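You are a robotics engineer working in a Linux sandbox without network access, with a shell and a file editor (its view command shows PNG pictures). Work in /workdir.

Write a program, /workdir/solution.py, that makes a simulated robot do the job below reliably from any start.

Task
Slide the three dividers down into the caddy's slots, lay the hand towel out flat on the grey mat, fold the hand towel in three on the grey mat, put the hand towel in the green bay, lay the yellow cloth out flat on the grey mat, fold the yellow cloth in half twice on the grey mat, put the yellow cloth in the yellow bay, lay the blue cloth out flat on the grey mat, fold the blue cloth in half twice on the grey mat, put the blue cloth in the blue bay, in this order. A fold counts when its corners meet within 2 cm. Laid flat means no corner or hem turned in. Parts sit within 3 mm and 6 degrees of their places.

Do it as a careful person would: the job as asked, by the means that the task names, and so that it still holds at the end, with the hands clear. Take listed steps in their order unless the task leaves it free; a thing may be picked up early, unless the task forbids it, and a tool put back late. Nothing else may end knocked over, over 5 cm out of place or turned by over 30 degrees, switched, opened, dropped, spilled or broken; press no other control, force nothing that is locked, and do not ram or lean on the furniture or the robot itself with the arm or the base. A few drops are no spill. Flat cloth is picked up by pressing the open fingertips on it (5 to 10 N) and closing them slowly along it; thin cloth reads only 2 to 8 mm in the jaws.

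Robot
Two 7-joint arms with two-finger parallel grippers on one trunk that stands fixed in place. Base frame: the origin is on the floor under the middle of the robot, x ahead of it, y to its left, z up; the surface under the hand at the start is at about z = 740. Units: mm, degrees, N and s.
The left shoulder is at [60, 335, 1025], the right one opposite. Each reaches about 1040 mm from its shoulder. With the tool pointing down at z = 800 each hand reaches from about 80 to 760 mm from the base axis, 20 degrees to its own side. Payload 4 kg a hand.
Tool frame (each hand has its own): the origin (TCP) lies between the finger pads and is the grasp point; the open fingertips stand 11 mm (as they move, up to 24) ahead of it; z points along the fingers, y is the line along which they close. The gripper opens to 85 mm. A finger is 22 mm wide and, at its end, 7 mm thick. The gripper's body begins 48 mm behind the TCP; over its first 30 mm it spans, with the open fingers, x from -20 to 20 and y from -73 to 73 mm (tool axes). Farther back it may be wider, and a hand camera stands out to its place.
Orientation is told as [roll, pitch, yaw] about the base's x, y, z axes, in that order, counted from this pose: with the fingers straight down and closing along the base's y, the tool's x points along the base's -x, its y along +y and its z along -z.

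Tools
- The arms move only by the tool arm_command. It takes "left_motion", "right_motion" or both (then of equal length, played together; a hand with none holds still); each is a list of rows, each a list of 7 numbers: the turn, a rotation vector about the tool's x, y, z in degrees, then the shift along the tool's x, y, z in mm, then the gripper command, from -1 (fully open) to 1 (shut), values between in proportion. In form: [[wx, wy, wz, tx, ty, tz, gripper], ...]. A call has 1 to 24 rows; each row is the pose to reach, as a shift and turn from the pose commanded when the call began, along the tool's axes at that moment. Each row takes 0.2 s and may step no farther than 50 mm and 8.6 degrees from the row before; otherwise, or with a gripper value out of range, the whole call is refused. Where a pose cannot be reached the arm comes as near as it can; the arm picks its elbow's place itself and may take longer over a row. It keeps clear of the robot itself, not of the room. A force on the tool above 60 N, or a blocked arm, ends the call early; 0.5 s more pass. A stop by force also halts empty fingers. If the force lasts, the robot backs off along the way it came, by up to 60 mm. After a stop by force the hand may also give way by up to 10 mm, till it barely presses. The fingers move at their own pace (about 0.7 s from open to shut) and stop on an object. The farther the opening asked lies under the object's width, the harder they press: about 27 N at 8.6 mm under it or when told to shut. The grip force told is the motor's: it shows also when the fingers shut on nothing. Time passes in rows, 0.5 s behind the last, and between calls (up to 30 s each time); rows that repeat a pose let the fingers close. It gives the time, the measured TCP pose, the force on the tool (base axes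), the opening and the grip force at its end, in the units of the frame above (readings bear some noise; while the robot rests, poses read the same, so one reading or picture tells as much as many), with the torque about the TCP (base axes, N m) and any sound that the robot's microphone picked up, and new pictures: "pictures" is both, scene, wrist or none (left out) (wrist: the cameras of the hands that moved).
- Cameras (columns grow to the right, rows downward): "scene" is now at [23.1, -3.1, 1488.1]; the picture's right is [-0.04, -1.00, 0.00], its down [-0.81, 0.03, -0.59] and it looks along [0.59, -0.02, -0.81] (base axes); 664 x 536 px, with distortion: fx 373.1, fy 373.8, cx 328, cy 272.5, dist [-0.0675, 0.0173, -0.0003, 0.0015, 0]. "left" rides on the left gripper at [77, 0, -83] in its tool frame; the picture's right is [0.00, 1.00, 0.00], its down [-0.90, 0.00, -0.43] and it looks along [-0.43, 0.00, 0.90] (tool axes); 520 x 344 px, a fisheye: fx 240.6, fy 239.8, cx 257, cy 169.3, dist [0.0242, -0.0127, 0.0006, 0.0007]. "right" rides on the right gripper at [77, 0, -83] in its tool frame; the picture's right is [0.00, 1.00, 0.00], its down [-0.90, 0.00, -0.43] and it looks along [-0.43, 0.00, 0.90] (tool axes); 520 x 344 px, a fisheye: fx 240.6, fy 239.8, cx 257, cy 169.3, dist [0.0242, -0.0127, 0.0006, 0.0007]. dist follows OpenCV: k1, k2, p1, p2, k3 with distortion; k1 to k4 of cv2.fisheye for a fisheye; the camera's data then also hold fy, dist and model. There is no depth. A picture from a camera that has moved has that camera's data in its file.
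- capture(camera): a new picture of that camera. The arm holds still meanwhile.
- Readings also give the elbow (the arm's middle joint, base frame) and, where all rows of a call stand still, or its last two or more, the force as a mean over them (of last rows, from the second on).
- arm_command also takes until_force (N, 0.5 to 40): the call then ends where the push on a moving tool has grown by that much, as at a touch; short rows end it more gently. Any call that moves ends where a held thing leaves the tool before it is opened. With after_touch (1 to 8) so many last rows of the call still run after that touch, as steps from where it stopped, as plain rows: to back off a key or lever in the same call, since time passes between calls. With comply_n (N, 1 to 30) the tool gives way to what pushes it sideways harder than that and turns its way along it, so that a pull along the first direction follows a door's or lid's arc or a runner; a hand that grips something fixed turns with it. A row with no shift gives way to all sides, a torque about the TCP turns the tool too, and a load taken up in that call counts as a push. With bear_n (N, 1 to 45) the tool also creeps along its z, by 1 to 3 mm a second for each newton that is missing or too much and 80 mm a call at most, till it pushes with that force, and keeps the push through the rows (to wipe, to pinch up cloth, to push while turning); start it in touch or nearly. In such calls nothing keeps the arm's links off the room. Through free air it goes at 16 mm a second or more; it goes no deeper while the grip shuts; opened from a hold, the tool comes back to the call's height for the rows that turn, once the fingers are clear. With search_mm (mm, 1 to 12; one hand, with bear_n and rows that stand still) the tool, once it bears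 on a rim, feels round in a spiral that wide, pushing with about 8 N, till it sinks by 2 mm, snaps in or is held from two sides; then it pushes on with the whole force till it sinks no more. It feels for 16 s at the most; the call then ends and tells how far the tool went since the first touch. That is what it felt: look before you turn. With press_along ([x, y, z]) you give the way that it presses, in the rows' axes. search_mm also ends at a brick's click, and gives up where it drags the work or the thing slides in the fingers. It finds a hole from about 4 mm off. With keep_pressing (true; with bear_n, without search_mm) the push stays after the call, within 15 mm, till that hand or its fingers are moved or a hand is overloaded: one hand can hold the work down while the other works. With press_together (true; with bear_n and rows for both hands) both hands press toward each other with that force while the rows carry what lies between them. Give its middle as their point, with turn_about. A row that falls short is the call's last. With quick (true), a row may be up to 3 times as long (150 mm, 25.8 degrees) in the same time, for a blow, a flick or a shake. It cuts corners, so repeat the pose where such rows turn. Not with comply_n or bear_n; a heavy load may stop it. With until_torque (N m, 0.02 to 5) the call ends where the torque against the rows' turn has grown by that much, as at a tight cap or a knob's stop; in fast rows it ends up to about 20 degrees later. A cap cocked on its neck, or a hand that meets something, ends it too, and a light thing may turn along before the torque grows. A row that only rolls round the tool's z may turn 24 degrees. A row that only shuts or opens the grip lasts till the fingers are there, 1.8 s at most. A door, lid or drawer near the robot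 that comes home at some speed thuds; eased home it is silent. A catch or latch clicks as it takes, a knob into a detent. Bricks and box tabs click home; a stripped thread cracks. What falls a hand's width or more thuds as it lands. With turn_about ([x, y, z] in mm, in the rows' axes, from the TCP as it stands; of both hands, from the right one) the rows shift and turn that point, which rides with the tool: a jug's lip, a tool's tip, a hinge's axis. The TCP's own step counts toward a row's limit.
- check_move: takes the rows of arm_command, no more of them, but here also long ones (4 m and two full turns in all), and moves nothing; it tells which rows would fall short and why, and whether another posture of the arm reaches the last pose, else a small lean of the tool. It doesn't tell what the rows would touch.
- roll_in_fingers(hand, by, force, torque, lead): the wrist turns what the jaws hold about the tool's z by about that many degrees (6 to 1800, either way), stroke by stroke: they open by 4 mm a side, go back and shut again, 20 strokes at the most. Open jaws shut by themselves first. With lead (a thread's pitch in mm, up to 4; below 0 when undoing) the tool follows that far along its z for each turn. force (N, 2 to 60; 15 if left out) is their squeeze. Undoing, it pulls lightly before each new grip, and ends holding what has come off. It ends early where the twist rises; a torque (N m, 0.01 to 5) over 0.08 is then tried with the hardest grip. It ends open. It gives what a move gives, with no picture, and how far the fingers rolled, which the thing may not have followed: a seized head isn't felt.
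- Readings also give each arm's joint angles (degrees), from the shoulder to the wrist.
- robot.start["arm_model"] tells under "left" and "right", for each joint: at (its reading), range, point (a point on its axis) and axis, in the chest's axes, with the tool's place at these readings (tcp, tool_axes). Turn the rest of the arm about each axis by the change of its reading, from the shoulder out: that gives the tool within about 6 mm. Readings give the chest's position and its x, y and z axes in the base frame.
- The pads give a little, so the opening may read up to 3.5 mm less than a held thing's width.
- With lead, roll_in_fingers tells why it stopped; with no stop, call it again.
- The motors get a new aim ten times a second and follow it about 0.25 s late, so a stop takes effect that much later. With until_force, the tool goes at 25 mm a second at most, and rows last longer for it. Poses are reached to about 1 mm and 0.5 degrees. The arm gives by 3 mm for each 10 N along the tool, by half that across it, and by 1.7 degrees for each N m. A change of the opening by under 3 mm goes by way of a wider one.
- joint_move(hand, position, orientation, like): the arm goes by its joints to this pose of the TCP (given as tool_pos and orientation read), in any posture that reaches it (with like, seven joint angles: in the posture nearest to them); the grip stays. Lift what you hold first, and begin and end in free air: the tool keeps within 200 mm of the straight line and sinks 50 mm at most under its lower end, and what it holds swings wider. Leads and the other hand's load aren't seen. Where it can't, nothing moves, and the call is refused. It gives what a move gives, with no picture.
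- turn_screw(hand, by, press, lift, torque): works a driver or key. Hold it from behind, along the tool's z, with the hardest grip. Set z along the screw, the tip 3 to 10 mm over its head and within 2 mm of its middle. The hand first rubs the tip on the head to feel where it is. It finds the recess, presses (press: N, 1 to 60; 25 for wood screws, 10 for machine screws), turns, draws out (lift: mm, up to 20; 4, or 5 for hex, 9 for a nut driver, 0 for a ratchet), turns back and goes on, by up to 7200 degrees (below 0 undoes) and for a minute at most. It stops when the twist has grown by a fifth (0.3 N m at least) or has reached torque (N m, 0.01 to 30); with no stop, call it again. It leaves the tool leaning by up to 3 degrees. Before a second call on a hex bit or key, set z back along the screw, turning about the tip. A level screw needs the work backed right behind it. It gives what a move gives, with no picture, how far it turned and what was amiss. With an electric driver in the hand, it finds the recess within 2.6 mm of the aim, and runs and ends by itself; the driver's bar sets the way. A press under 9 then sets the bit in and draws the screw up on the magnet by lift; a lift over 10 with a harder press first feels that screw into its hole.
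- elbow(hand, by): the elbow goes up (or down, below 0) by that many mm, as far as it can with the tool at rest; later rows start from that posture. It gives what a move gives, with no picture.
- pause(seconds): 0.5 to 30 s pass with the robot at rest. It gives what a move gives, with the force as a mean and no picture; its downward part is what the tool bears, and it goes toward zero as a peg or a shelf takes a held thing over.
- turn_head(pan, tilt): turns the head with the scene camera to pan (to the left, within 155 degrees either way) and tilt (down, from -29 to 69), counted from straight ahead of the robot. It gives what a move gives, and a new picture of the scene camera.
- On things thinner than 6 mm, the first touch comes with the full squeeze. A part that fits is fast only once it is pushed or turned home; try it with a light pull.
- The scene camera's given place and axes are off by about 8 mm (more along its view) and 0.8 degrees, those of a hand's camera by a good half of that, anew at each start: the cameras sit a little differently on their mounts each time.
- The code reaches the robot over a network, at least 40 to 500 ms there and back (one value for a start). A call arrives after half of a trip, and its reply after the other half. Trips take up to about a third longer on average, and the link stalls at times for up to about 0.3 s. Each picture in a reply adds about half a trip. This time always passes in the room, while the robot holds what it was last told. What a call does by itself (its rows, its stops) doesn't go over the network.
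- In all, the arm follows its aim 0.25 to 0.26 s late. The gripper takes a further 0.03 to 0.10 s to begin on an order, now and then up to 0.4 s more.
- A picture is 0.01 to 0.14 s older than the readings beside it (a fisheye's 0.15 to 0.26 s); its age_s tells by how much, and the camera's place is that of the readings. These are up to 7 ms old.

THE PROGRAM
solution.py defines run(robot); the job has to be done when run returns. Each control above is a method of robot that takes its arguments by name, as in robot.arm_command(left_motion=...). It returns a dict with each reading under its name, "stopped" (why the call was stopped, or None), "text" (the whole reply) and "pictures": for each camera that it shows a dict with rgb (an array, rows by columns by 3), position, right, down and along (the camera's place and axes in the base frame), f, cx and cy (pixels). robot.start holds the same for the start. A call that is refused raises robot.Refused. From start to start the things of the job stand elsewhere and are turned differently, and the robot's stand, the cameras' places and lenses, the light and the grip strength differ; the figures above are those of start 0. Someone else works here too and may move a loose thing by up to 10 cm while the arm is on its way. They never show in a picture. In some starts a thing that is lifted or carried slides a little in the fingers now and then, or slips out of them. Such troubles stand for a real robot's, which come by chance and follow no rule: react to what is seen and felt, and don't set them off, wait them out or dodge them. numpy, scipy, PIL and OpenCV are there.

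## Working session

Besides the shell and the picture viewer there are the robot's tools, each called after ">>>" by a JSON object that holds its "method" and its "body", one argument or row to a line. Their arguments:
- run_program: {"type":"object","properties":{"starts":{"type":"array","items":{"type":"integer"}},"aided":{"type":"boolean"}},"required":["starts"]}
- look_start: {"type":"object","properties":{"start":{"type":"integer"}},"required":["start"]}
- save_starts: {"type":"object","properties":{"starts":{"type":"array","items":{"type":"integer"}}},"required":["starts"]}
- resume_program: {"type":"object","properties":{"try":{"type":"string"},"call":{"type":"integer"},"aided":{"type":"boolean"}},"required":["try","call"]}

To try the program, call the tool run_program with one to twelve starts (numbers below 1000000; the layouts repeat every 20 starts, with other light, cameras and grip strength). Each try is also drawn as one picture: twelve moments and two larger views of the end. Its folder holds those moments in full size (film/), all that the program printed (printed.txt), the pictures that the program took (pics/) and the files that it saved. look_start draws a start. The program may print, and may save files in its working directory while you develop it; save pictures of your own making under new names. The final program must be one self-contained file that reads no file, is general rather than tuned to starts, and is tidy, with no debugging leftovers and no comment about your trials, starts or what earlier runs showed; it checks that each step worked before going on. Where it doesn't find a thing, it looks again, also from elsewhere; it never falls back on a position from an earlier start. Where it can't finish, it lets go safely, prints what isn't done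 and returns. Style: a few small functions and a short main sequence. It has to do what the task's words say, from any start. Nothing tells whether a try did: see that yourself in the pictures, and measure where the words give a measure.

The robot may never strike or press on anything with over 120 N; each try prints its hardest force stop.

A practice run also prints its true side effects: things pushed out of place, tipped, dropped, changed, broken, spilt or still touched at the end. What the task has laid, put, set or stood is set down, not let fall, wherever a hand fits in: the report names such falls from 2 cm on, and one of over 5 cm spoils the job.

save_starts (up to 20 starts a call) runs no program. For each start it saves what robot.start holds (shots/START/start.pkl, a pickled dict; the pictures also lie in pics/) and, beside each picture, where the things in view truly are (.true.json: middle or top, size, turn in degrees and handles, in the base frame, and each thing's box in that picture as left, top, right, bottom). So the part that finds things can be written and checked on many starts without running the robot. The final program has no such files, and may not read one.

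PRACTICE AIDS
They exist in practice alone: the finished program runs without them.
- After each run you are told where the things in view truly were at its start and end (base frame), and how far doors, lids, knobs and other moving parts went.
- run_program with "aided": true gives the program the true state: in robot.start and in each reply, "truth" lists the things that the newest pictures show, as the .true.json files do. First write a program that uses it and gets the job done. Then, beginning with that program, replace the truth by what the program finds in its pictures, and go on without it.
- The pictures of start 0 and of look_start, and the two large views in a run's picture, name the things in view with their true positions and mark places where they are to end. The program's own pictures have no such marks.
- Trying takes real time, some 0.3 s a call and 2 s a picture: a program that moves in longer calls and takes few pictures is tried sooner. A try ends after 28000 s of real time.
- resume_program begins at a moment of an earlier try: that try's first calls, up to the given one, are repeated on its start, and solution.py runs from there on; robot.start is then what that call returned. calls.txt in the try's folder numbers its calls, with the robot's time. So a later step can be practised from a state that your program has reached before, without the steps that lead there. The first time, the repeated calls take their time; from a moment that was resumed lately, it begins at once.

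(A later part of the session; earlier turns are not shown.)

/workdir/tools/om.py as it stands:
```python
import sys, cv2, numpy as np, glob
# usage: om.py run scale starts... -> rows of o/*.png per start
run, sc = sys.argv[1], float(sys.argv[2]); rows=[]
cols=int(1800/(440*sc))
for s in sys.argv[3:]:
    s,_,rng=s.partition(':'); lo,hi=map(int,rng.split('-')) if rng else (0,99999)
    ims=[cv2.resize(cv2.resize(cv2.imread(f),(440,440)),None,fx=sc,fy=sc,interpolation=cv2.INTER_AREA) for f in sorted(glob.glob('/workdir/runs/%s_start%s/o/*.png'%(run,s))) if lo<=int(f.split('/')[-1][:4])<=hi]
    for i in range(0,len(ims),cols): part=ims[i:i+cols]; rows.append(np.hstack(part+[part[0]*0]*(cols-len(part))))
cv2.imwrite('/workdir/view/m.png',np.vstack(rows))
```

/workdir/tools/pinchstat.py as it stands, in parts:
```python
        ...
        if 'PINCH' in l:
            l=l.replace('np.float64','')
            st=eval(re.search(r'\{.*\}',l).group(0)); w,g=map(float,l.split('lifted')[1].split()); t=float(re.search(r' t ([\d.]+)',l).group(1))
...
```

>>> {"method": "run_program", "body": {
  "starts": [106,111,119,201,202,203,204,205,206,207,208,209]
}}

```text
start 106: the program ran to its end; ended at 584 s after 236 calls; force stops 0; side effects: none; picture: runs/015_start106/film.png
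truly, at the start (base frame, mm): divider middle [630.0, 369.0, 759.0], turned -97.0 degrees; divider middle [668.0, 364.0, 759.0], turned -97.0 degrees; divider middle [706.0, 360.0, 759.0], turned -97.0 degrees; hand towel middle [724.0, 56.0, 756.0]; grey mat top [660.0, -40.0, 740.0], turned 90.0 degrees; green bay top [532.0, -165.0, 744.0], turned -90.0 degrees; yellow cloth middle [753.0, -295.0, 760.0]; yellow bay top [366.0, -255.0, 744.0], turned -90.0 degrees; blue cloth middle [697.0, -147.0, 759.0]; blue bay top [366.0, -75.0, 744.0], turned -90.0 degrees; cloth caddy middle [442.0, -165.0, 757.0], turned -90.0 degrees; divider holder middle [668.0, 364.0, 748.0], turned -97.0 degrees; orange t-shirt middle [396.0, -517.0, 766.0]; shirt basket middle [520.0, -525.0, 765.0], turned -90.0 degrees; orange t-shirt middle [635.0, -509.0, 770.0]
truly, at the end (base frame, mm): divider middle [630.0, 369.0, 759.0], turned -97.0 degrees; divider middle [668.0, 364.0, 759.0], turned -97.0 degrees; divider middle [706.0, 360.0, 759.0], turned -97.0 degrees; hand towel middle [724.0, 56.0, 756.0]; grey mat top [660.0, -40.0, 740.0], turned 90.0 degrees; green bay top [532.0, -165.0, 744.0], turned -90.0 degrees; yellow cloth middle [386.0, 196.0, 767.0]; yellow bay top [366.0, -255.0, 744.0], turned -90.0 degrees; blue cloth middle [373.0, -89.0, 754.0]; blue bay top [366.0, -75.0, 744.0], turned -90.0 degrees; divider holder middle [668.0, 364.0, 748.0], turned -97.0 degrees; cloth caddy middle [442.0, -165.0, 757.0], turned -90.0 degrees

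start 111: the program ran to its end; ended at 593 s after 227 calls; force stops 0; side effects: none; picture: runs/015_start111/film.png
truly, at the start (base frame, mm): divider middle [639.0, 325.0, 759.0], turned -103.0 degrees; divider middle [676.0, 317.0, 759.0], turned -103.0 degrees; divider middle [713.0, 308.0, 759.0], turned -103.0 degrees; hand towel middle [724.0, 56.0, 756.0]; grey mat top [660.0, -40.0, 740.0], turned 90.0 degrees; green bay top [531.0, -165.0, 744.0], turned -90.0 degrees; yellow cloth middle [752.0, -295.0, 760.0]; yellow bay top [366.0, -255.0, 744.0], turned -90.0 degrees; blue cloth middle [697.0, -147.0, 759.0]; blue bay top [366.0, -75.0, 744.0], turned -90.0 degrees; cloth caddy middle [442.0, -165.0, 757.0], turned -90.0 degrees; divider holder middle [676.0, 317.0, 748.0], turned -103.0 degrees; orange t-shirt middle [396.0, -517.0, 766.0]; shirt basket middle [520.0, -525.0, 765.0], turned -90.0 degrees; orange t-shirt middle [635.0, -509.0, 770.0]
truly, at the end (base frame, mm): divider middle [639.0, 325.0, 759.0], turned -103.0 degrees; divider middle [676.0, 317.0, 759.0], turned -103.0 degrees; divider middle [713.0, 308.0, 759.0], turned -103.0 degrees; hand towel middle [724.0, 56.0, 756.0]; grey mat top [660.0, -40.0, 740.0], turned 90.0 degrees; green bay top [531.0, -165.0, 744.0], turned -90.0 degrees; yellow cloth middle [448.0, 229.0, 741.0]; yellow bay top [366.0, -255.0, 744.0], turned -90.0 degrees; blue cloth middle [697.0, -148.0, 759.0]; blue bay top [366.0, -75.0, 744.0], turned -90.0 degrees; divider holder middle [676.0, 317.0, 748.0], turned -103.0 degrees; cloth caddy middle [442.0, -165.0, 757.0], turned -90.0 degrees

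start 119: the program ran to its end; ended at 563 s after 228 calls; force stops 0; side effects: none; picture: runs/015_start119/film.png
truly, at the start (base frame, mm): divider middle [628.0, 388.0, 759.0], turned -114.0 degrees; divider middle [662.0, 373.0, 759.0], turned -114.0 degrees; divider middle [697.0, 357.0, 759.0], turned -114.0 degrees; hand towel middle [724.0, 56.0, 756.0]; grey mat top [660.0, -40.0, 740.0], turned 90.0 degrees; green bay top [532.0, -165.0, 744.0], turned -90.0 degrees; yellow cloth middle [753.0, -295.0, 760.0]; yellow bay top [366.0, -255.0, 744.0], turned -90.0 degrees; blue cloth middle [697.0, -147.0, 759.0]; blue bay top [366.0, -75.0, 744.0], turned -90.0 degrees; cloth caddy middle [442.0, -165.0, 757.0], turned -90.0 degrees; divider holder middle [662.0, 373.0, 748.0], turned -114.0 degrees; orange t-shirt middle [396.0, -517.0, 766.0]; shirt basket middle [520.0, -525.0, 765.0], turned -90.0 degrees; orange t-shirt middle [635.0, -509.0, 770.0]
truly, at the end (base frame, mm): divider middle [628.0, 388.0, 759.0], turned -114.0 degrees; divider middle [662.0, 373.0, 759.0], turned -114.0 degrees; divider middle [697.0, 357.0, 759.0], turned -114.0 degrees; hand towel middle [724.0, 56.0, 756.0]; grey mat top [660.0, -40.0, 740.0], turned 90.0 degrees; green bay top [532.0, -165.0, 744.0], turned -90.0 degrees; yellow cloth middle [356.0, -276.0, 758.0]; yellow bay top [366.0, -255.0, 744.0], turned -90.0 degrees; blue cloth middle [697.0, -147.0, 759.0]; blue bay top [366.0, -75.0, 744.0], turned -90.0 degrees; cloth caddy middle [442.0, -165.0, 757.0], turned -90.0 degrees; orange t-shirt middle [396.0, -517.0, 766.0]; control knob middle [541.0, 687.0, 752.0], turned -90.0 degrees; shirt basket middle [520.0, -525.0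, 765.0], turned -90.0 degrees; control knob middle [541.0, 743.0, 752.0], turned -90.0 degrees; fuse middle [595.0, 678.0, 753.0], turned -90.0 degrees

start 201: the program ran to its end; ended at 575 s after 218 calls; force stops 0; side effects: none; picture: runs/015_start201/film.png
truly, at the start (base frame, mm): divider middle [627.0, 328.0, 759.0], turned -86.0 degrees; divider middle [665.0, 331.0, 759.0], turned -86.0 degrees; divider middle [703.0, 334.0, 759.0], turned -86.0 degrees; hand towel middle [724.0, 56.0, 756.0]; grey mat top [660.0, -40.0, 740.0], turned 90.0 degrees; green bay top [532.0, -165.0, 744.0], turned -90.0 degrees; yellow cloth middle [753.0, -295.0, 760.0]; yellow bay top [366.0, -255.0, 744.0], turned -90.0 degrees; blue cloth middle [697.0, -147.0, 759.0]; blue bay top [366.0, -75.0, 744.0], turned -90.0 degrees; cloth caddy middle [442.0, -165.0, 757.0], turned -90.0 degrees; orange t-shirt middle [396.0, -517.0, 766.0]; shirt basket middle [520.0, -525.0, 765.0], turned -90.0 degrees; orange t-shirt middle [635.0, -509.0, 770.0]; divider holder middle [665.0, 331.0, 748.0], turned -86.0 degrees
truly, at the end (base frame, mm): divider middle [633.0, 326.0, 759.0], turned -84.0 degrees; divider middle [670.0, 330.0, 759.0], turned -84.0 degrees; divider middle [708.0, 335.0, 759.0], turned -84.0 degrees; hand towel middle [724.0, 56.0, 756.0]; grey mat top [660.0, -40.0, 740.0], turned 90.0 degrees; green bay top [532.0, -165.0, 744.0], turned -90.0 degrees; yellow cloth middle [394.0, -266.0, 761.0]; yellow bay top [366.0, -255.0, 744.0], turned -90.0 degrees; blue cloth middle [438.0, 352.0, 746.0]; blue bay top [366.0, -75.0, 744.0], turned -90.0 degrees; control knob middle [541.0, 687.0, 752.0], turned -90.0 degrees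; fuse middle [595.0, 678.0, 753.0], turned -90.0 degrees; divider holder middle [671.0, 330.0, 748.0], turned -84.0 degrees; control knob middle [541.0, 743.0, 752.0], turned -90.0 degrees; fuse middle [637.0, 678.0, 753.0], turned -90.0 degrees; relay middle [607.0, 743.0, 761.0], turned -75.0 degrees

start 202: the program ran to its end; ended at 599 s after 235 calls; force stops 0; side effects: none; picture: runs/015_start202/film.png
truly, at the start (base frame, mm): divider middle [631.0, 372.0, 759.0], turned -91.0 degrees; divider middle [669.0, 372.0, 759.0], turned -91.0 degrees; divider middle [707.0, 371.0, 759.0], turned -91.0 degrees; hand towel middle [724.0, 56.0, 756.0]; grey mat top [660.0, -40.0, 740.0], turned 90.0 degrees; green bay top [531.0, -165.0, 744.0], turned -90.0 degrees; yellow cloth middle [752.0, -295.0, 760.0]; yellow bay top [366.0, -255.0, 744.0], turned -90.0 degrees; blue cloth middle [697.0, -147.0, 759.0]; blue bay top [366.0, -75.0, 744.0], turned -90.0 degrees; cloth caddy middle [442.0, -165.0, 757.0], turned -90.0 degrees; divider holder middle [669.0, 372.0, 748.0], turned -91.0 degrees; orange t-shirt middle [635.0, -509.0, 770.0]; orange t-shirt middle [396.0, -517.0, 766.0]; shirt basket middle [520.0, -525.0, 765.0], turned -90.0 degrees
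truly, at the end (base frame, mm): divider middle [631.0, 372.0, 759.0], turned -91.0 degrees; divider middle [669.0, 372.0, 759.0], turned -91.0 degrees; divider middle [707.0, 371.0, 759.0], turned -91.0 degrees; hand towel middle [724.0, 56.0, 756.0]; grey mat top [660.0, -40.0, 740.0], turned 90.0 degrees; green bay top [531.0, -165.0, 744.0], turned -90.0 degrees; yellow cloth middle [380.0, 209.0, 758.0]; blue cloth middle [336.0, -77.0, 757.0]; blue bay top [366.0, -75.0, 744.0], turned -90.0 degrees; divider holder middle [669.0, 372.0, 748.0], turned -91.0 degrees; cloth caddy middle [442.0, -165.0, 757.0], turned -90.0 degrees

start 203: the program ran to its end; ended at 621 s after 261 calls; force stops 0; side effects: none; picture: runs/015_start203/film.png
truly, at the start (base frame, mm): divider middle [582.0, 263.0, 759.0], turned -87.0 degrees; divider middle [620.0, 264.0, 759.0], turned -87.0 degrees; divider middle [658.0, 266.0, 759.0], turned -87.0 degrees; hand towel middle [674.0, 6.0, 756.0]; grey mat top [610.0, -90.0, 740.0], turned 90.0 degrees; green bay top [482.0, -215.0, 744.0], turned -90.0 degrees; yellow cloth middle [703.0, -345.0, 760.0]; yellow bay top [316.0, -305.0, 744.0], turned -90.0 degrees; blue cloth middle [647.0, -197.0, 759.0]; blue bay top [316.0, -125.0, 744.0], turned -90.0 degrees; cloth caddy middle [392.0, -215.0, 757.0], turned -90.0 degrees; divider holder middle [620.0, 264.0, 748.0], turned -87.0 degrees; orange t-shirt middle [585.0, -559.0, 770.0]
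truly, at the end (base frame, mm): divider middle [582.0, 263.0, 759.0], turned -87.0 degrees; divider middle [620.0, 264.0, 759.0], turned -87.0 degrees; divider middle [658.0, 266.0, 759.0], turned -87.0 degrees; hand towel middle [674.0, 6.0, 756.0]; green bay top [482.0, -215.0, 744.0], turned -90.0 degrees; yellow cloth middle [438.0, 93.0, 749.0]; yellow bay top [316.0, -305.0, 744.0], turned -90.0 degrees; blue cloth middle [647.0, -197.0, 759.0]; blue bay top [316.0, -125.0, 744.0], turned -90.0 degrees; cloth caddy middle [392.0, -215.0, 757.0], turned -90.0 degrees; divider holder middle [620.0, 264.0, 748.0], turned -87.0 degrees

start 204: the program ran to its end; ended at 568 s after 240 calls; force stops 0; side effects: none; picture: runs/015_start204/film.png
truly, at the start (base frame, mm): divider middle [628.0, 346.0, 759.0], turned -113.0 degrees; divider middle [663.0, 332.0, 759.0], turned -113.0 degrees; divider middle [698.0, 317.0, 759.0], turned -113.0 degrees; hand towel middle [724.0, 56.0, 756.0]; grey mat top [660.0, -40.0, 740.0], turned 90.0 degrees; green bay top [531.0, -165.0, 744.0], turned -90.0 degrees; yellow cloth middle [752.0, -295.0, 760.0]; yellow bay top [366.0, -255.0, 744.0], turned -90.0 degrees; blue cloth middle [697.0, -147.0, 759.0]; blue bay top [366.0, -75.0, 744.0], turned -90.0 degrees; cloth caddy middle [442.0, -165.0, 757.0], turned -90.0 degrees; divider holder middle [663.0, 332.0, 748.0], turned -113.0 degrees; orange t-shirt middle [635.0, -509.0, 770.0]; orange t-shirt middle [396.0, -517.0, 766.0]; shirt basket middle [520.0, -525.0, 765.0], turned -90.0 degrees
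truly, at the end (base frame, mm): divider middle [628.0, 346.0, 759.0], turned -113.0 degrees; divider middle [663.0, 332.0, 759.0], turned -113.0 degrees; divider middle [698.0, 317.0, 759.0], turned -113.0 degrees; hand towel middle [724.0, 56.0, 756.0]; grey mat top [660.0, -40.0, 740.0], turned 90.0 degrees; green bay top [531.0, -165.0, 744.0], turned -90.0 degrees; yellow cloth middle [467.0, 134.0, 748.0]; yellow bay top [366.0, -255.0, 744.0], turned -90.0 degrees; blue cloth middle [369.0, -72.0, 751.0]; blue bay top [366.0, -75.0, 744.0], turned -90.0 degrees; cloth caddy middle [442.0, -165.0, 757.0], turned -90.0 degrees; divider holder middle [663.0, 332.0, 748.0], turned -113.0 degrees

start 205: the program ran to its end; ended at 618 s after 293 calls; force stops 0; side effects: none; picture: runs/015_start205/film.png
truly, at the start (base frame, mm): divider middle [627.0, 351.0, 759.0], turned -90.0 degrees; divider middle [665.0, 351.0, 759.0], turned -90.0 degrees; divider middle [703.0, 351.0, 759.0], turned -90.0 degrees; hand towel middle [724.0, 56.0, 756.0]; grey mat top [660.0, -40.0, 740.0], turned 90.0 degrees; green bay top [532.0, -165.0, 744.0], turned -90.0 degrees; yellow cloth middle [753.0, -295.0, 760.0]; yellow bay top [366.0, -255.0, 744.0], turned -90.0 degrees; blue cloth middle [697.0, -147.0, 759.0]; blue bay top [366.0, -75.0, 744.0], turned -90.0 degrees; control knob middle [541.0, 687.0, 752.0], turned -90.0 degrees; control knob middle [541.0, 743.0, 752.0], turned -90.0 degrees; fuse middle [595.0, 678.0, 753.0], turned -90.0 degrees; cloth caddy middle [442.0, -165.0, 757.0], turned -90.0 degrees; relay middle [607.0, 743.0, 761.0], turned -75.0 degrees; fuse middle [637.0, 678.0, 753.0], turned -90.0 degrees
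truly, at the end (base frame, mm): divider middle [627.0, 351.0, 759.0], turned -90.0 degrees; divider middle [665.0, 351.0, 759.0], turned -90.0 degrees; divider middle [703.0, 351.0, 759.0], turned -90.0 degrees; hand towel middle [724.0, 56.0, 756.0]; grey mat top [660.0, -40.0, 740.0], turned 90.0 degrees; yellow cloth middle [390.0, 238.0, 764.0]; yellow bay top [366.0, -255.0, 744.0], turned -90.0 degrees; blue cloth middle [697.0, -147.0, 759.0]; blue bay top [366.0, -75.0, 744.0], turned -90.0 degrees; divider holder middle [665.0, 351.0, 748.0], turned -90.0 degrees; cloth caddy middle [442.0, -165.0, 757.0], turned -90.0 degrees

start 206: the program ran to its end; ended at 599 s after 340 calls; force stops 0; side effects: none; picture: runs/015_start206/film.png
truly, at the start (base frame, mm): divider middle [630.0, 369.0, 759.0], turned -97.0 degrees; divider middle [668.0, 364.0, 759.0], turned -97.0 degrees; divider middle [706.0, 360.0, 759.0], turned -97.0 degrees; hand towel middle [724.0, 56.0, 756.0]; grey mat top [660.0, -40.0, 740.0], turned 90.0 degrees; green bay top [532.0, -165.0, 744.0], turned -90.0 degrees; yellow cloth middle [753.0, -295.0, 760.0]; yellow bay top [366.0, -255.0, 744.0], turned -90.0 degrees; blue cloth middle [697.0, -147.0, 759.0]; blue bay top [366.0, -75.0, 744.0], turned -90.0 degrees; cloth caddy middle [442.0, -165.0, 757.0], turned -90.0 degrees; control knob middle [541.0, 687.0, 752.0], turned -90.0 degrees; control knob middle [541.0, 743.0, 752.0], turned -90.0 degrees; fuse middle [595.0, 678.0, 753.0], turned -90.0 degrees; relay middle [607.0, 743.0, 761.0], turned -75.0 degrees; fuse middle [637.0, 678.0, 753.0], turned -90.0 degrees
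truly, at the end (base frame, mm): divider middle [630.0, 369.0, 759.0], turned -97.0 degrees; divider middle [668.0, 364.0, 759.0], turned -97.0 degrees; divider middle [706.0, 360.0, 759.0], turned -97.0 degrees; hand towel middle [724.0, 56.0, 756.0]; grey mat top [660.0, -40.0, 740.0], turned 90.0 degrees; yellow cloth middle [753.0, -295.0, 760.0]; yellow bay top [366.0, -255.0, 744.0], turned -90.0 degrees; blue cloth middle [448.0, 196.0, 741.0]; blue bay top [366.0, -75.0, 744.0], turned -90.0 degrees; cloth caddy middle [442.0, -165.0, 757.0], turned -90.0 degrees; divider holder middle [668.0, 364.0, 748.0], turned -97.0 degrees

start 207: the program ran to its end; ended at 563 s after 248 calls; force stops 0; side effects: none; picture: runs/015_start207/film.png
truly, at the start (base frame, mm): divider middle [628.0, 360.0, 759.0], turned -100.0 degrees; divider middle [665.0, 354.0, 759.0], turned -100.0 degrees; divider middle [703.0, 347.0, 759.0], turned -100.0 degrees; hand towel middle [724.0, 56.0, 756.0]; grey mat top [660.0, -40.0, 740.0], turned 90.0 degrees; green bay top [532.0, -165.0, 744.0], turned -90.0 degrees; yellow cloth middle [753.0, -295.0, 760.0]; yellow bay top [366.0, -255.0, 744.0], turned -90.0 degrees; blue cloth middle [697.0, -147.0, 759.0]; blue bay top [366.0, -75.0, 744.0], turned -90.0 degrees; cloth caddy middle [442.0, -165.0, 757.0], turned -90.0 degrees; divider holder middle [665.0, 354.0, 748.0], turned -100.0 degrees
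truly, at the end (base frame, mm): divider middle [628.0, 360.0, 759.0], turned -100.0 degrees; divider middle [665.0, 354.0, 759.0], turned -100.0 degrees; divider middle [703.0, 347.0, 759.0], turned -100.0 degrees; hand towel middle [724.0, 56.0, 756.0]; grey mat top [660.0, -40.0, 740.0], turned 90.0 degrees; green bay top [532.0, -165.0, 744.0], turned -90.0 degrees; yellow cloth middle [424.0, 178.0, 743.0]; yellow bay top [366.0, -255.0, 744.0], turned -90.0 degrees; blue cloth middle [697.0, -147.0, 759.0]; blue bay top [366.0, -75.0, 744.0], turned -90.0 degrees; cloth caddy middle [442.0, -165.0, 757.0], turned -90.0 degrees; divider holder middle [665.0, 354.0, 748.0], turned -100.0 degrees

start 208: the program ran to its end; ended at 566 s after 253 calls; force stops 0; side effects: none; picture: runs/015_start208/film.png
truly, at the start (base frame, mm): divider middle [637.0, 307.0, 759.0], turned -78.0 degrees; divider middle [674.0, 315.0, 759.0], turned -78.0 degrees; divider middle [711.0, 323.0, 759.0], turned -78.0 degrees; hand towel middle [724.0, 56.0, 756.0]; grey mat top [660.0, -40.0, 740.0], turned 90.0 degrees; green bay top [531.0, -165.0, 744.0], turned -90.0 degrees; yellow cloth middle [752.0, -295.0, 760.0]; yellow bay top [366.0, -255.0, 744.0], turned -90.0 degrees; blue cloth middle [697.0, -147.0, 759.0]; blue bay top [366.0, -75.0, 744.0], turned -90.0 degrees; cloth caddy middle [442.0, -165.0, 757.0], turned -90.0 degrees; orange t-shirt middle [635.0, -509.0, 770.0]; shirt basket middle [520.0, -525.0, 765.0], turned -90.0 degrees; orange t-shirt middle [396.0, -517.0, 766.0]; divider holder middle [674.0, 315.0, 748.0], turned -78.0 degrees
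truly, at the end (base frame, mm): divider middle [637.0, 307.0, 759.0], turned -78.0 degrees; divider middle [674.0, 315.0, 759.0], turned -78.0 degrees; divider middle [711.0, 323.0, 759.0], turned -78.0 degrees; hand towel middle [724.0, 56.0, 756.0]; green bay top [531.0, -165.0, 744.0], turned -90.0 degrees; yellow cloth middle [752.0, -295.0, 760.0]; yellow bay top [366.0, -255.0, 744.0], turned -90.0 degrees; blue cloth middle [455.0, 236.0, 741.0]; blue bay top [366.0, -75.0, 744.0], turned -90.0 degrees; divider holder middle [674.0, 315.0, 748.0], turned -78.0 degrees; cloth caddy middle [442.0, -165.0, 757.0], turned -90.0 degrees

start 209: the program ran to its end; ended at 580 s after 232 calls; force stops 17, the hardest at 97 N; side effects: pressed on the robot itself with the arm or base; picture: runs/015_start209/film.png
truly, at the start (base frame, mm): divider middle [640.0, 382.0, 759.0], turned -96.0 degrees; divider middle [678.0, 378.0, 759.0], turned -96.0 degrees; divider middle [715.0, 374.0, 759.0], turned -96.0 degrees; hand towel middle [724.0, 56.0, 756.0]; grey mat top [660.0, -40.0, 740.0], turned 90.0 degrees; green bay top [531.0, -165.0, 744.0], turned -90.0 degrees; yellow cloth middle [752.0, -295.0, 760.0]; yellow bay top [366.0, -255.0, 744.0], turned -90.0 degrees; blue cloth middle [697.0, -147.0, 759.0]; blue bay top [366.0, -75.0, 744.0], turned -90.0 degrees; cloth caddy middle [442.0, -165.0, 757.0], turned -90.0 degrees; control knob middle [541.0, 687.0, 752.0], turned -90.0 degrees; orange t-shirt middle [396.0, -517.0, 766.0]; control knob middle [541.0, 743.0, 752.0], turned -90.0 degrees; orange t-shirt middle [635.0, -509.0, 770.0]; shirt basket middle [520.0, -525.0, 765.0], turned -90.0 degrees
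truly, at the end (base frame, mm): divider middle [640.0, 382.0, 759.0], turned -96.0 degrees; divider middle [678.0, 378.0, 759.0], turned -96.0 degrees; divider middle [715.0, 374.0, 759.0], turned -96.0 degrees; hand towel middle [724.0, 56.0, 756.0]; grey mat top [660.0, -40.0, 740.0], turned 90.0 degrees; green bay top [533.0, -170.0, 744.0], turned -90.0 degrees; yellow cloth middle [451.0, 189.0, 741.0]; yellow bay top [368.0, -261.0, 744.0], turned -90.0 degrees; blue cloth middle [697.0, -147.0, 759.0]; blue bay top [367.0, -81.0, 744.0], turned -90.0 degrees; cloth caddy middle [443.0, -171.0, 757.0], turned -90.0 degrees; divider holder middle [678.0, 378.0, 748.0], turned -96.0 degrees
```

```bash
cd /workdir; cat > tools/sel.py <<'E'
import sys, cv2, numpy as np, glob, re
# sel.py run scale cols regex [after] starts... : o/ pictures drawn at log lines that match, plus the next one(s)
run, sc, cols, rx, after = sys.argv[1], float(sys.argv[2]), int(sys.argv[3]), sys.argv[4], int(sys.argv[5]); ims=[]
for s in sys.argv[6:]:
    d='/workdir/runs/%s_start%s'%(run,s); have=sorted(int(f[-8:-4]) for f in glob.glob(d+'/o/*.png')); want=set()
    for l in open(d+'/log.txt'):
        if re.search(rx,l):
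            n=int(l[1:].split()[0]); want|=set([h for h in have if h>=n][:after+1])
    ims+=[cv2.resize(cv2.imread(d+'/o/%04d.png'%n),None,fx=sc,fy=sc,interpolation=cv2.INTER_AREA) for n in sorted(want)]
ims+=[ims[0]*0]*(-len(ims)%cols)
cv2.imwrite('/workdir/view/m.png',np.vstack([np.hstack(ims[i:i+cols]) for i in range(0,len(ims),cols)]))
E
python3 tools/sel.py 015 0.55 7 'MIDDLE|FOLD |STOW' 1 106 111 119 201 202 203 204
```

```text
(no output)
```

View /workdir/view/m.png

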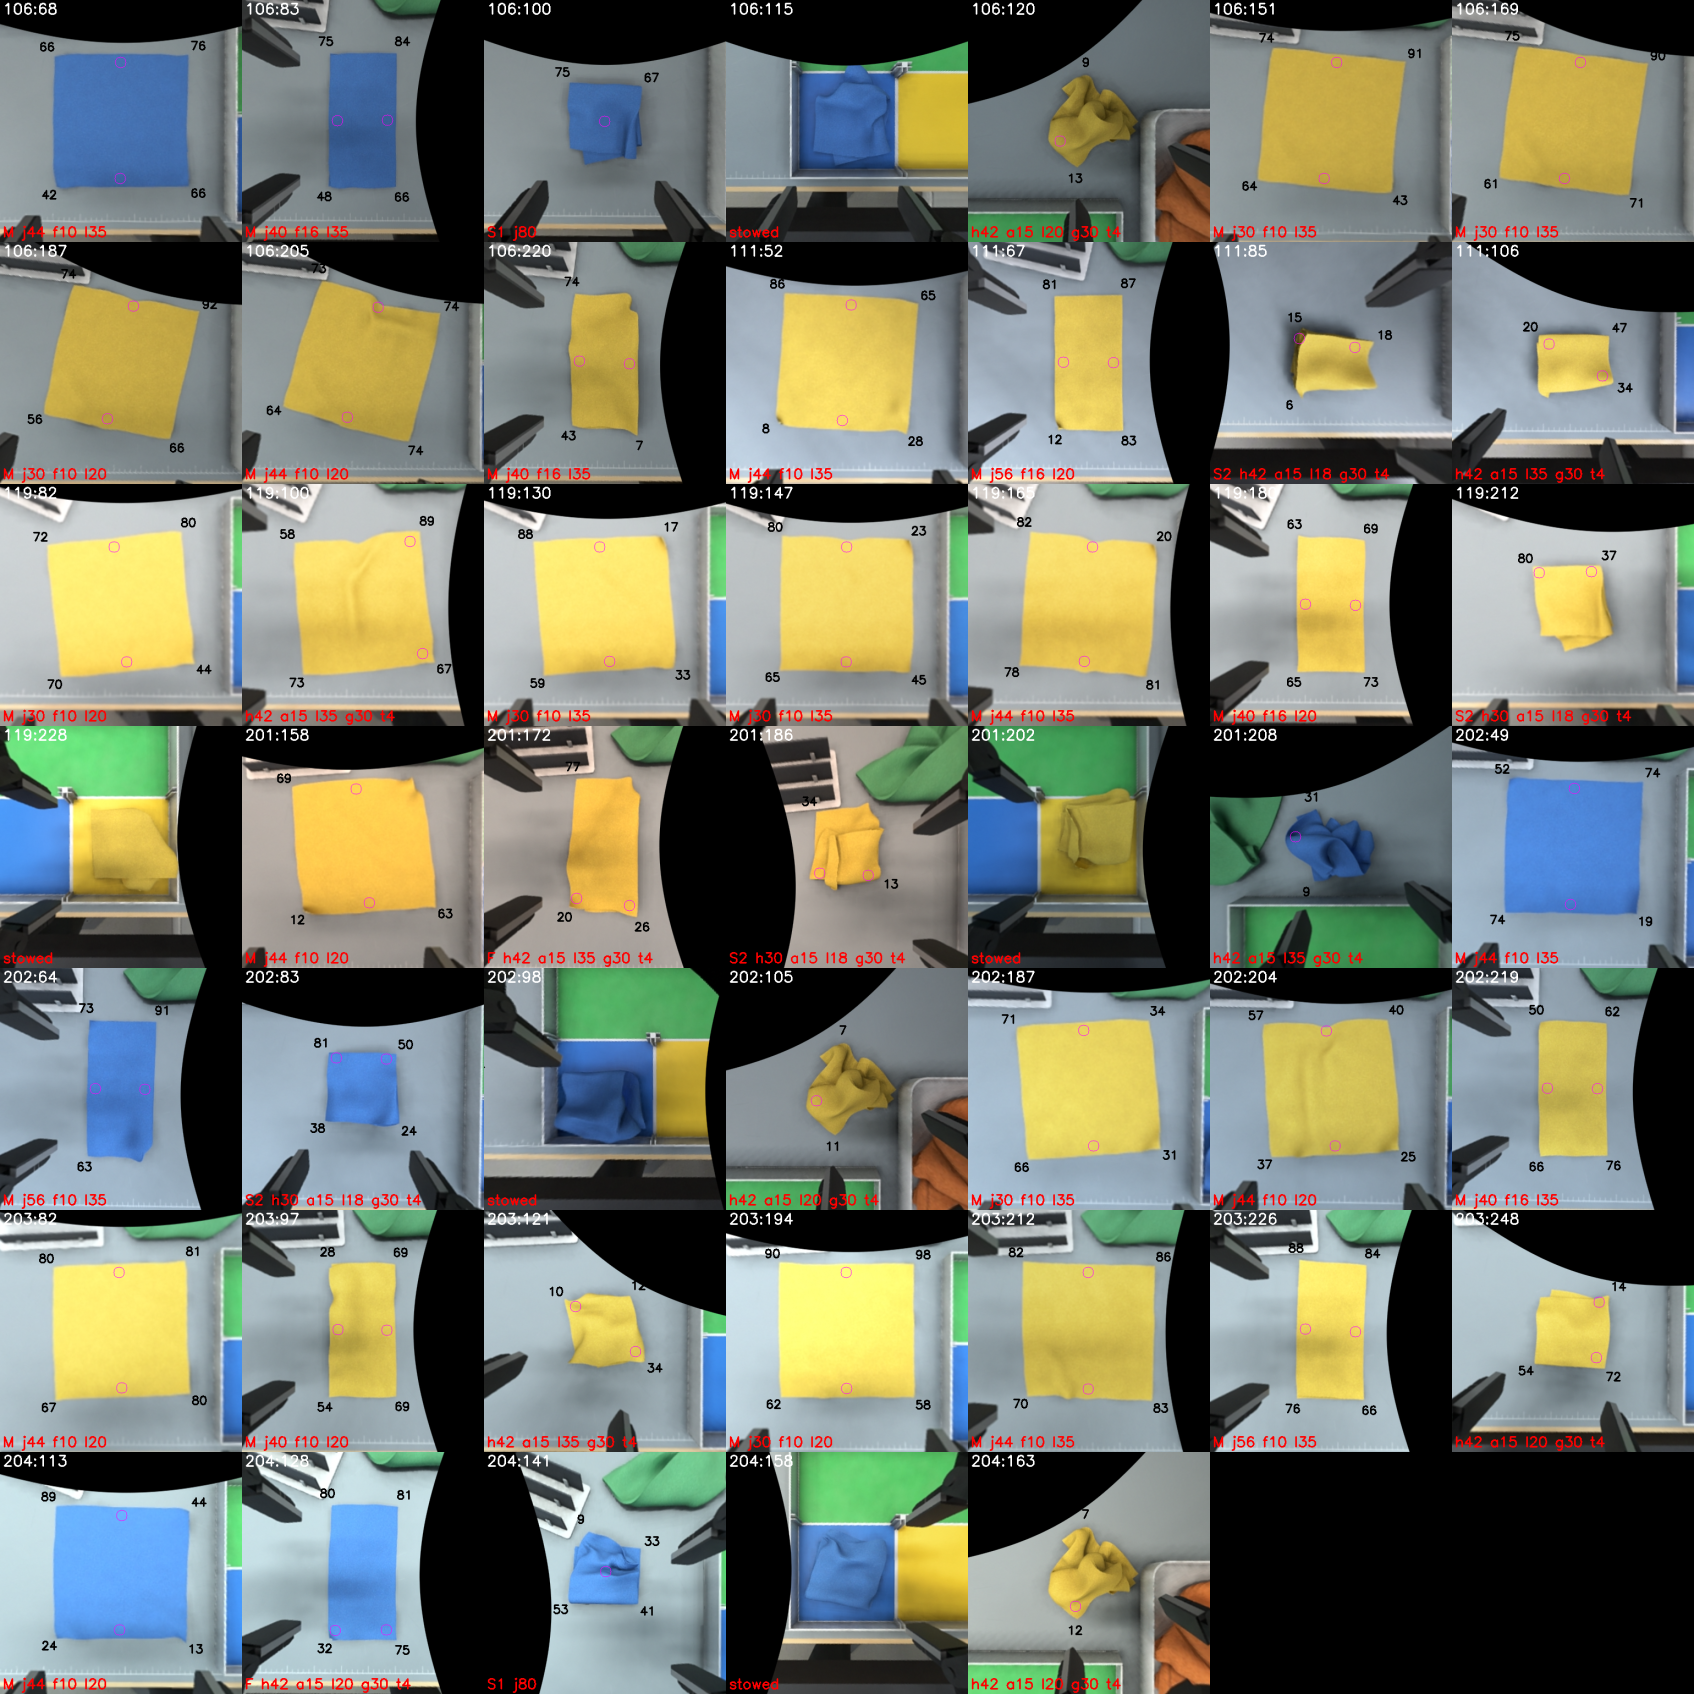

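```bash
cd /workdir && for s in 106 111 119 201 202 203 204; do echo == $s; awk '/MIDDLE|STOW[12]|FOLD /{p=1} /PLAN/{p=0} p' runs/015_start$s/log.txt | grep -v "FLAT\|RELEASE" | sed -e 's/array//g; s/np.float64//g; s/ r[0-9]*\]/]/; s/MIDDLE \([0-9.]*\).*/MIDDLE \1/; s/STOW2 \([0-9.]*\).*/STOW2 \1/; s/FOLD \([0-9.]*\).*/FOLD \1/; s/PINCH //; s/tilt \[[^]]*\]//; s/ [0-9]*s\]/]/;s/trouble: the cloth is not in the fingers/LOST/' | cut -c1-70 | tr -s ' ' | tr '\n' ';' | sed 's/;\[[0-9]*\] right/ R/g; s/;\[[0-9]*\] left/ L/g; s/shut //g; s/ lifted /\//g' | fold -w 3000; echo; done
```

```text
== 106
[68] MIDDLE 0.0 L 3.3/3.0 R 3.5/3.5;[83] FOLDED? [-1.5 -1.9 -0.2 -2.4] 4.0;[83] MIDDLE 1.0 L 4.1/3.2 R 6.3/6.0;[100] FOLDED? [16.9 -5.1 9.3 12.8] 19.2;[100] STOW1 0.4760386434204952 right R 6.6/5.3;[115] STOWED blue;[151] MIDDLE 0.0;[157] STOP stopped in row 3 (left hand): the held thing left the tool; L 4.4/0.0 R 0.1/0.1;[157] LOST;[169] MIDDLE 0.0;[175] STOP stopped in row 3 (left hand): the held thing left the tool; L 0.2/0.2 R 0.0/0.0;[175] LOST;[187] MIDDLE 0.0;[193] STOP stopped in row 3 (right hand): the held thing left the tool L 2.1/1.8 R 4.5/0.1;[193] LOST;[205] MIDDLE 0.0 L 4.1/2.7 R 3.8/3.2;[220] FOLDED? [-6.7 -0.8 -3.5 -3.7] 12.5;[220] MIDDLE 2.6 L 3.8/3.3 R 4.2/2.0;[236] STOP stopped in row 1 (left hand): the arm was blocked (hand on ;[236] trouble: a hand was stopped on its way;
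== 111
[52] MIDDLE 0.0 L 2.4/2.4 R 2.4/2.4;[67] FOLDED? [-4.5 -1.7 1.3 -1.8] 6.3;[67] MIDDLE 1.0 L 4.3/4.3 R 5.1/4.8;[84] TEXT ['stopped (left hand): the arm was blocked (hand on the othe;[84] STOP stopped (left hand): the arm was blocked (hand on the other ;[85] FOLDED? [ -9.2 24.5 -32.5 5.5] 12.1;[85] STOW2 8.3 L 7.5/4.9 R 7.3/5.4;[94] TEXT ['the right upper arm leant on something, up to 53 N', 'hard;[94] STOP stopped in row 12 (right hand): the arm was blocked (upper a;[94] trouble: a hand was stopped with the cloth;[95] TEXT ['hardest press of base, trunk or arm so far: 46 N'];[96] TEXT ['hardest press of base, trunk or arm so far: 46 N'];[97] TEXT ['hardest press of base, trunk or arm so far: 46 N'];[98] TEXT ['hardest press of base, trunk or arm so far: 46 N'];[99] TEXT ['hardest press of base, trunk or arm so far: 46 N'];[100] TEXT ['hardest press of base, trunk or arm so far: 46 N'];[101] TEXT ['hardest press of base, trunk or arm so far: 46 N'];[102] TEXT ['hardest press of base, trunk or arm so far: 46 N'];[104] TEXT ['hardest press of base, trunk or arm so far: 46 N'];[105] TEXT ['hardest press of base, trunk or arm so far: 46 N'];
== 119
[82] MIDDLE 0.0;[88] STOP stopped in row 3 (left hand): the held thing left the tool;  L 0.2/0.0 R 0.4/0.3;[88] LOST;[130] MIDDLE 0.0;[136] STOP stopped in row 3 (right hand): the held thing left the tool L 0.0/0.0 R 0.5/0.0;[136] LOST;[147] MIDDLE 0.0;[153] STOP stopped in row 3 (right hand): the held thing left the tool L 0.0/0.0 R 0.0/0.0;[153] LOST;[165] MIDDLE 0.0 L 2.8/2.8 R 2.8/2.8;[180] FOLDED? [-1.5 -4. -5.1 -1.3] 3.7;[180] MIDDLE 1.0 L 2.7/2.7 R 4.5/4.0;[212] FOLDED? [23.9 -2.7 15.1 2.9] 20.5;[212] STOW2 3.2 L 4.4/2.6 R 2.5/1.7;[228] STOWED yellow;
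== 201
[158] MIDDLE 0.0 L 2.3/2.2 R 3.2/3.2;[172] FOLDED? [-13.4 3.8 -0.1 -7.1] 12.1;[172] FOLD 10.7 L 8.0/1.6 R 5.0/1.8;[186] FOLDED? [ 13.3 -2.8 13.6 -10.1] 17.5;[186] STOW2 4.3 R 10.4/3.2 L 2.4/2.4;[202] STOWED yellow;
== 202
[49] MIDDLE 0.0 L 3.3/3.3 R 2.4/2.4;[64] FOLDED? [ 1. -5.8 1.7 -0.2] 13.5;[64] MIDDLE 1.0 L 6.1/2.4 R 7.4/6.8;[83] FOLDED? [ 1.1 9.8 9.4 -1.8] 6.6;[83] STOW2 5.6 L 5.7/2.3 R 7.5/6.6;[98] STOWED blue;[187] MIDDLE 0.0;[193] STOP stopped in row 3 (left hand): the held thing left the tool; L 0.1/0.1 R 0.0/0.0;[193] LOST;[204] MIDDLE 0.0 L 4.4/2.6 R 4.3/2.3;[219] FOLDED? [-0.5 -1.5 -3.6 -1. ] 5.7;[219] MIDDLE 1.0 L 11.8/2.6 R 7.3/7.0;[235] STOP stopped in row 1 (left hand): the arm was blocked (hand on ;[235] trouble: a hand was stopped on its way;
== 203
[82] MIDDLE 0.0 L 2.3/2.3 R 2.4/2.4;[97] FOLDED? [-4.5 -0.7 -0.4 -8.8] 5.5;[97] MIDDLE 1.1 L 2.5/2.5 R 6.2/6.2;[113] STOP stopped in row 1 (left hand): the arm was blocked (hand on ;[113] trouble: a hand was stopped on its way;[194] MIDDLE 0.0;[200] STOP stopped in row 3 (right hand): the held thing left the tool L 6.0/0.1 R 0.0/0.0;[200] LOST;[212] MIDDLE 0.0 L 2.3/2.3 R 5.1/2.3;[226] FOLDED? [ 3.4 -2.3 -0.9 -1.7] 3.3;[226] MIDDLE 1.0 L 4.2/2.1 R 6.0/6.0;[242] STOP stopped in row 1 (left hand): the arm was blocked (hand on ;[242] trouble: a hand was stopped on its way;
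== 204
[113] MIDDLE 0.0 L 2.2/2.2 R 2.5/2.5;[128] FOLDED? [ 0.8 -0.1 -1.8 -3.2] 6.5;[128] FOLD 12.3 L 4.3/3.6 R 4.3/2.1;[141] FOLDED? [ 7.6 9.8 -20.8 -14.6] 11.4;[141] STOW1 0.3004674517149076 left L 11.1/10.6;[158] STOWED blue;
```

```bash
cd /workdir && python3 tools/sel.py 015 0.5 8 'REPAIR' 1 205 206 207 208 209; grep -h "REPAIR\|TOUCH\|after" runs/015_start206/log.txt | sed 's/np.float64//g' | cut -c1-110 | head -12
```

```text
[181 359s r723] REPAIR roll 7.3
[185 366s r734] TOUCH {'left': ((1.6), (3.5))}
[194 377s r764] REPAIR roll 7.6
[198 385s r775] TOUCH {'left': ((1.5), (3.3))}
[207 395s r798] REPAIR plough 7.3
[212 408s r816] TOUCH {'right': ((1.3), (1.6)), 'left': ((2.0), (1.8))}
[216 412s r830] after [-0.6  0.2  1.1] [0.2 0.  5.6]
[221 423s r845] REPAIR roll 7.9
[225 431s r856] TOUCH {'left': ((1.5), (3.2))}
```

View /workdir/view/m.png

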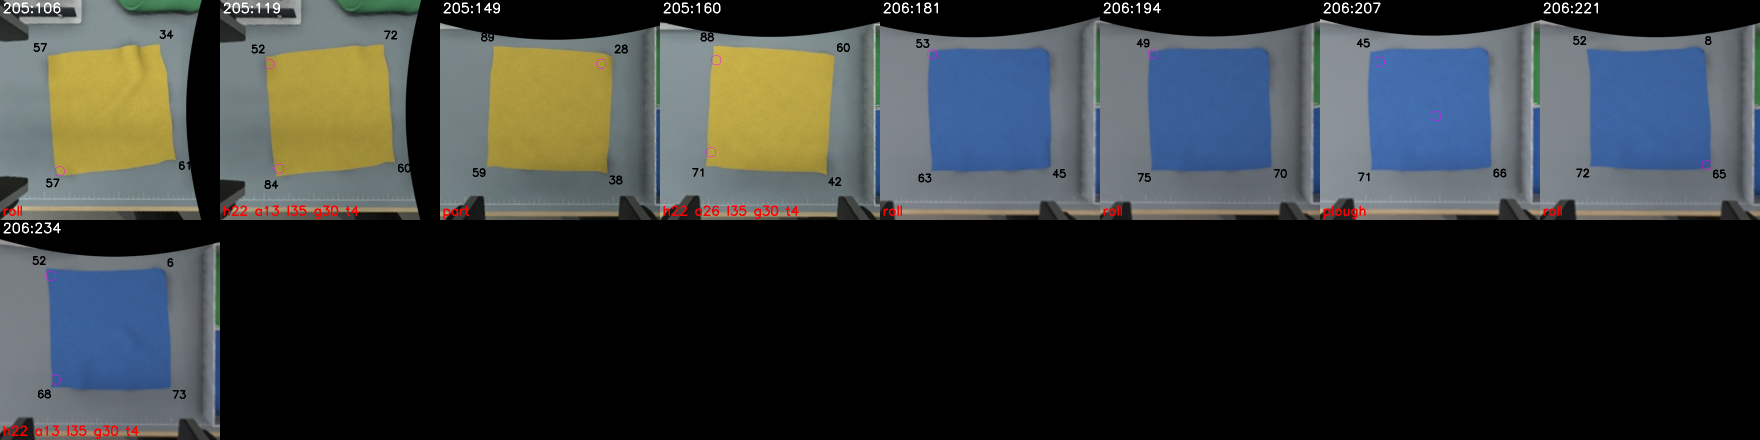

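```bash
cd /workdir && python3 tools/om.py 015 0.45 205 206 207 208 209; for s in 205 206 207 208 209; do echo; echo == $s; grep "PLAN\|PINCH\|RELEASE\|trouble" runs/015_start$s/log.txt | sed -e 's/np.float64//g; s/ [0-9]*s r[0-9]*\]/]/; s/PLAN.*/P/; s/\[[0-9]*\] PINCH \(.\)[a-z]* tilt.*lifted/\1/; s/\[[0-9]*\] RELEASE natural {[^:]*: (\([-0-9.]*\)).*/n\1/; s/\[[0-9]*\] trouble: the cloth is not.*/LOST/; s/\[[0-9]*\] trouble: /!/' | tr '\n' ' '; done
```

```text
== 205
[6] P r 2.8 n1.0 [23] P l 14.5 r 2.1 n1.0 [39] P l 3.1 r 2.6 n1.0 [55] P l 1.2 r 0.0 LOST [73] P r 3.0 l 1.5 n-1.0 [88] P r 0.0 l 1.9 LOST [119] P r 2.0 l 2.1 n-1.0 [134] P l 2.6 r 1.9 n1.0 [160] P l 0.0 r 0.0 LOST [178] P r 2.5 l 2.6 n1.0 [209] P l 1.7 r 0.6 LOST [227] P l 3.0 r 2.0 n1.0 [242] P r 0.0 l 2.0 LOST [271] P l 2.4 r 0.9 LOST 
== 206
[6] P r 2.4 n-1.0 [19] P l 3.7 n-1.0 [33] P l 3.1 n1.0 [46] P r 2.8 l 9.6 n1.0 [61] P l 0.0 r 0.0 LOST [90] P r 0.0 l 2.0 LOST [119] P r 0.0 l 0.1 LOST [148] P r 0.0 l 2.5 LOST [166] P r 2.3 l 2.4 n1.0 [234] P r 0.3 l 0.2 LOST [252] P r 3.0 l 2.8 n1.0 [283] P l 0.0 r 0.0 LOST [312] P l 1.5 r 2.3 n-1.0 
== 207
[6] P r 4.5 n-1.0 [21] P l 0.0 r 3.1 LOST [39] P l 0.1 r 7.5 LOST [57] P l 2.7 n-1.0 [69] P r 1.9 l 2.8 n1.0 [84] P r 2.7 l 3.3 n-1.0 [100] P l 3.1 r 3.1 n-1.0 [121] P r 0.1 l 1.8 LOST [139] P l 2.8 r 2.9 n1.0 [154] P l 0.0 r 2.2 LOST [172] P l 2.2 r 4.1 n1.0 [187] P r 3.0 l 1.8 n-1.0 [202] P r 2.8 l 16.1 n-1.0 [218] P r 0.0 l 2.3 LOST [235] P l 3.2 r 2.7 n1.0 
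== 208
[6] P r 3.5 n-1.0 [19] P r 15.7 l 4.9 n1.0 [35] P l 3.2 r 3.0 n-1.0 [52] P l 2.1 n1.0 [66] P r 2.2 l 2.0 n1.0 [81] P l 2.7 r 2.9 n-1.0 [96] P r 2.5 l 0.1 LOST [113] P r 2.4 l 1.9 n-1.0 [128] P l 2.6 r 0.0 LOST [146] P r 2.0 l 1.9 n1.0 [161] P l 0.0 r 1.9 LOST [179] P l 1.6 r 2.2 n1.0 [194] P l 2.0 r 4.9 n1.0 [225] P l 2.9 r 2.0 n1.0 
== 209
[6] P r 4.5 n-1.0 [20] P !a hand was stopped on its way [34] P !a hand was stopped on its way to the cloth [47] P !a hand was stopped on its way [61] P !a hand was stopped on its way [75] P !a hand was stopped on its way [89] P !a hand was stopped on its way to the cloth [103] P !a hand was stopped on its way [115] P !a hand was stopped on its way to the cloth [129] P !a hand was stopped on its way [143] P !a hand was stopped on its way [154] P l 0.8 r 0.2 LOST [172] P !a hand was stopped on its way [185] P l 0.0 r 3.2 LOST [203] P l 3.1 r 3.6 n1.0 [220] P l 2.8 r 2.6 n1.0 
```

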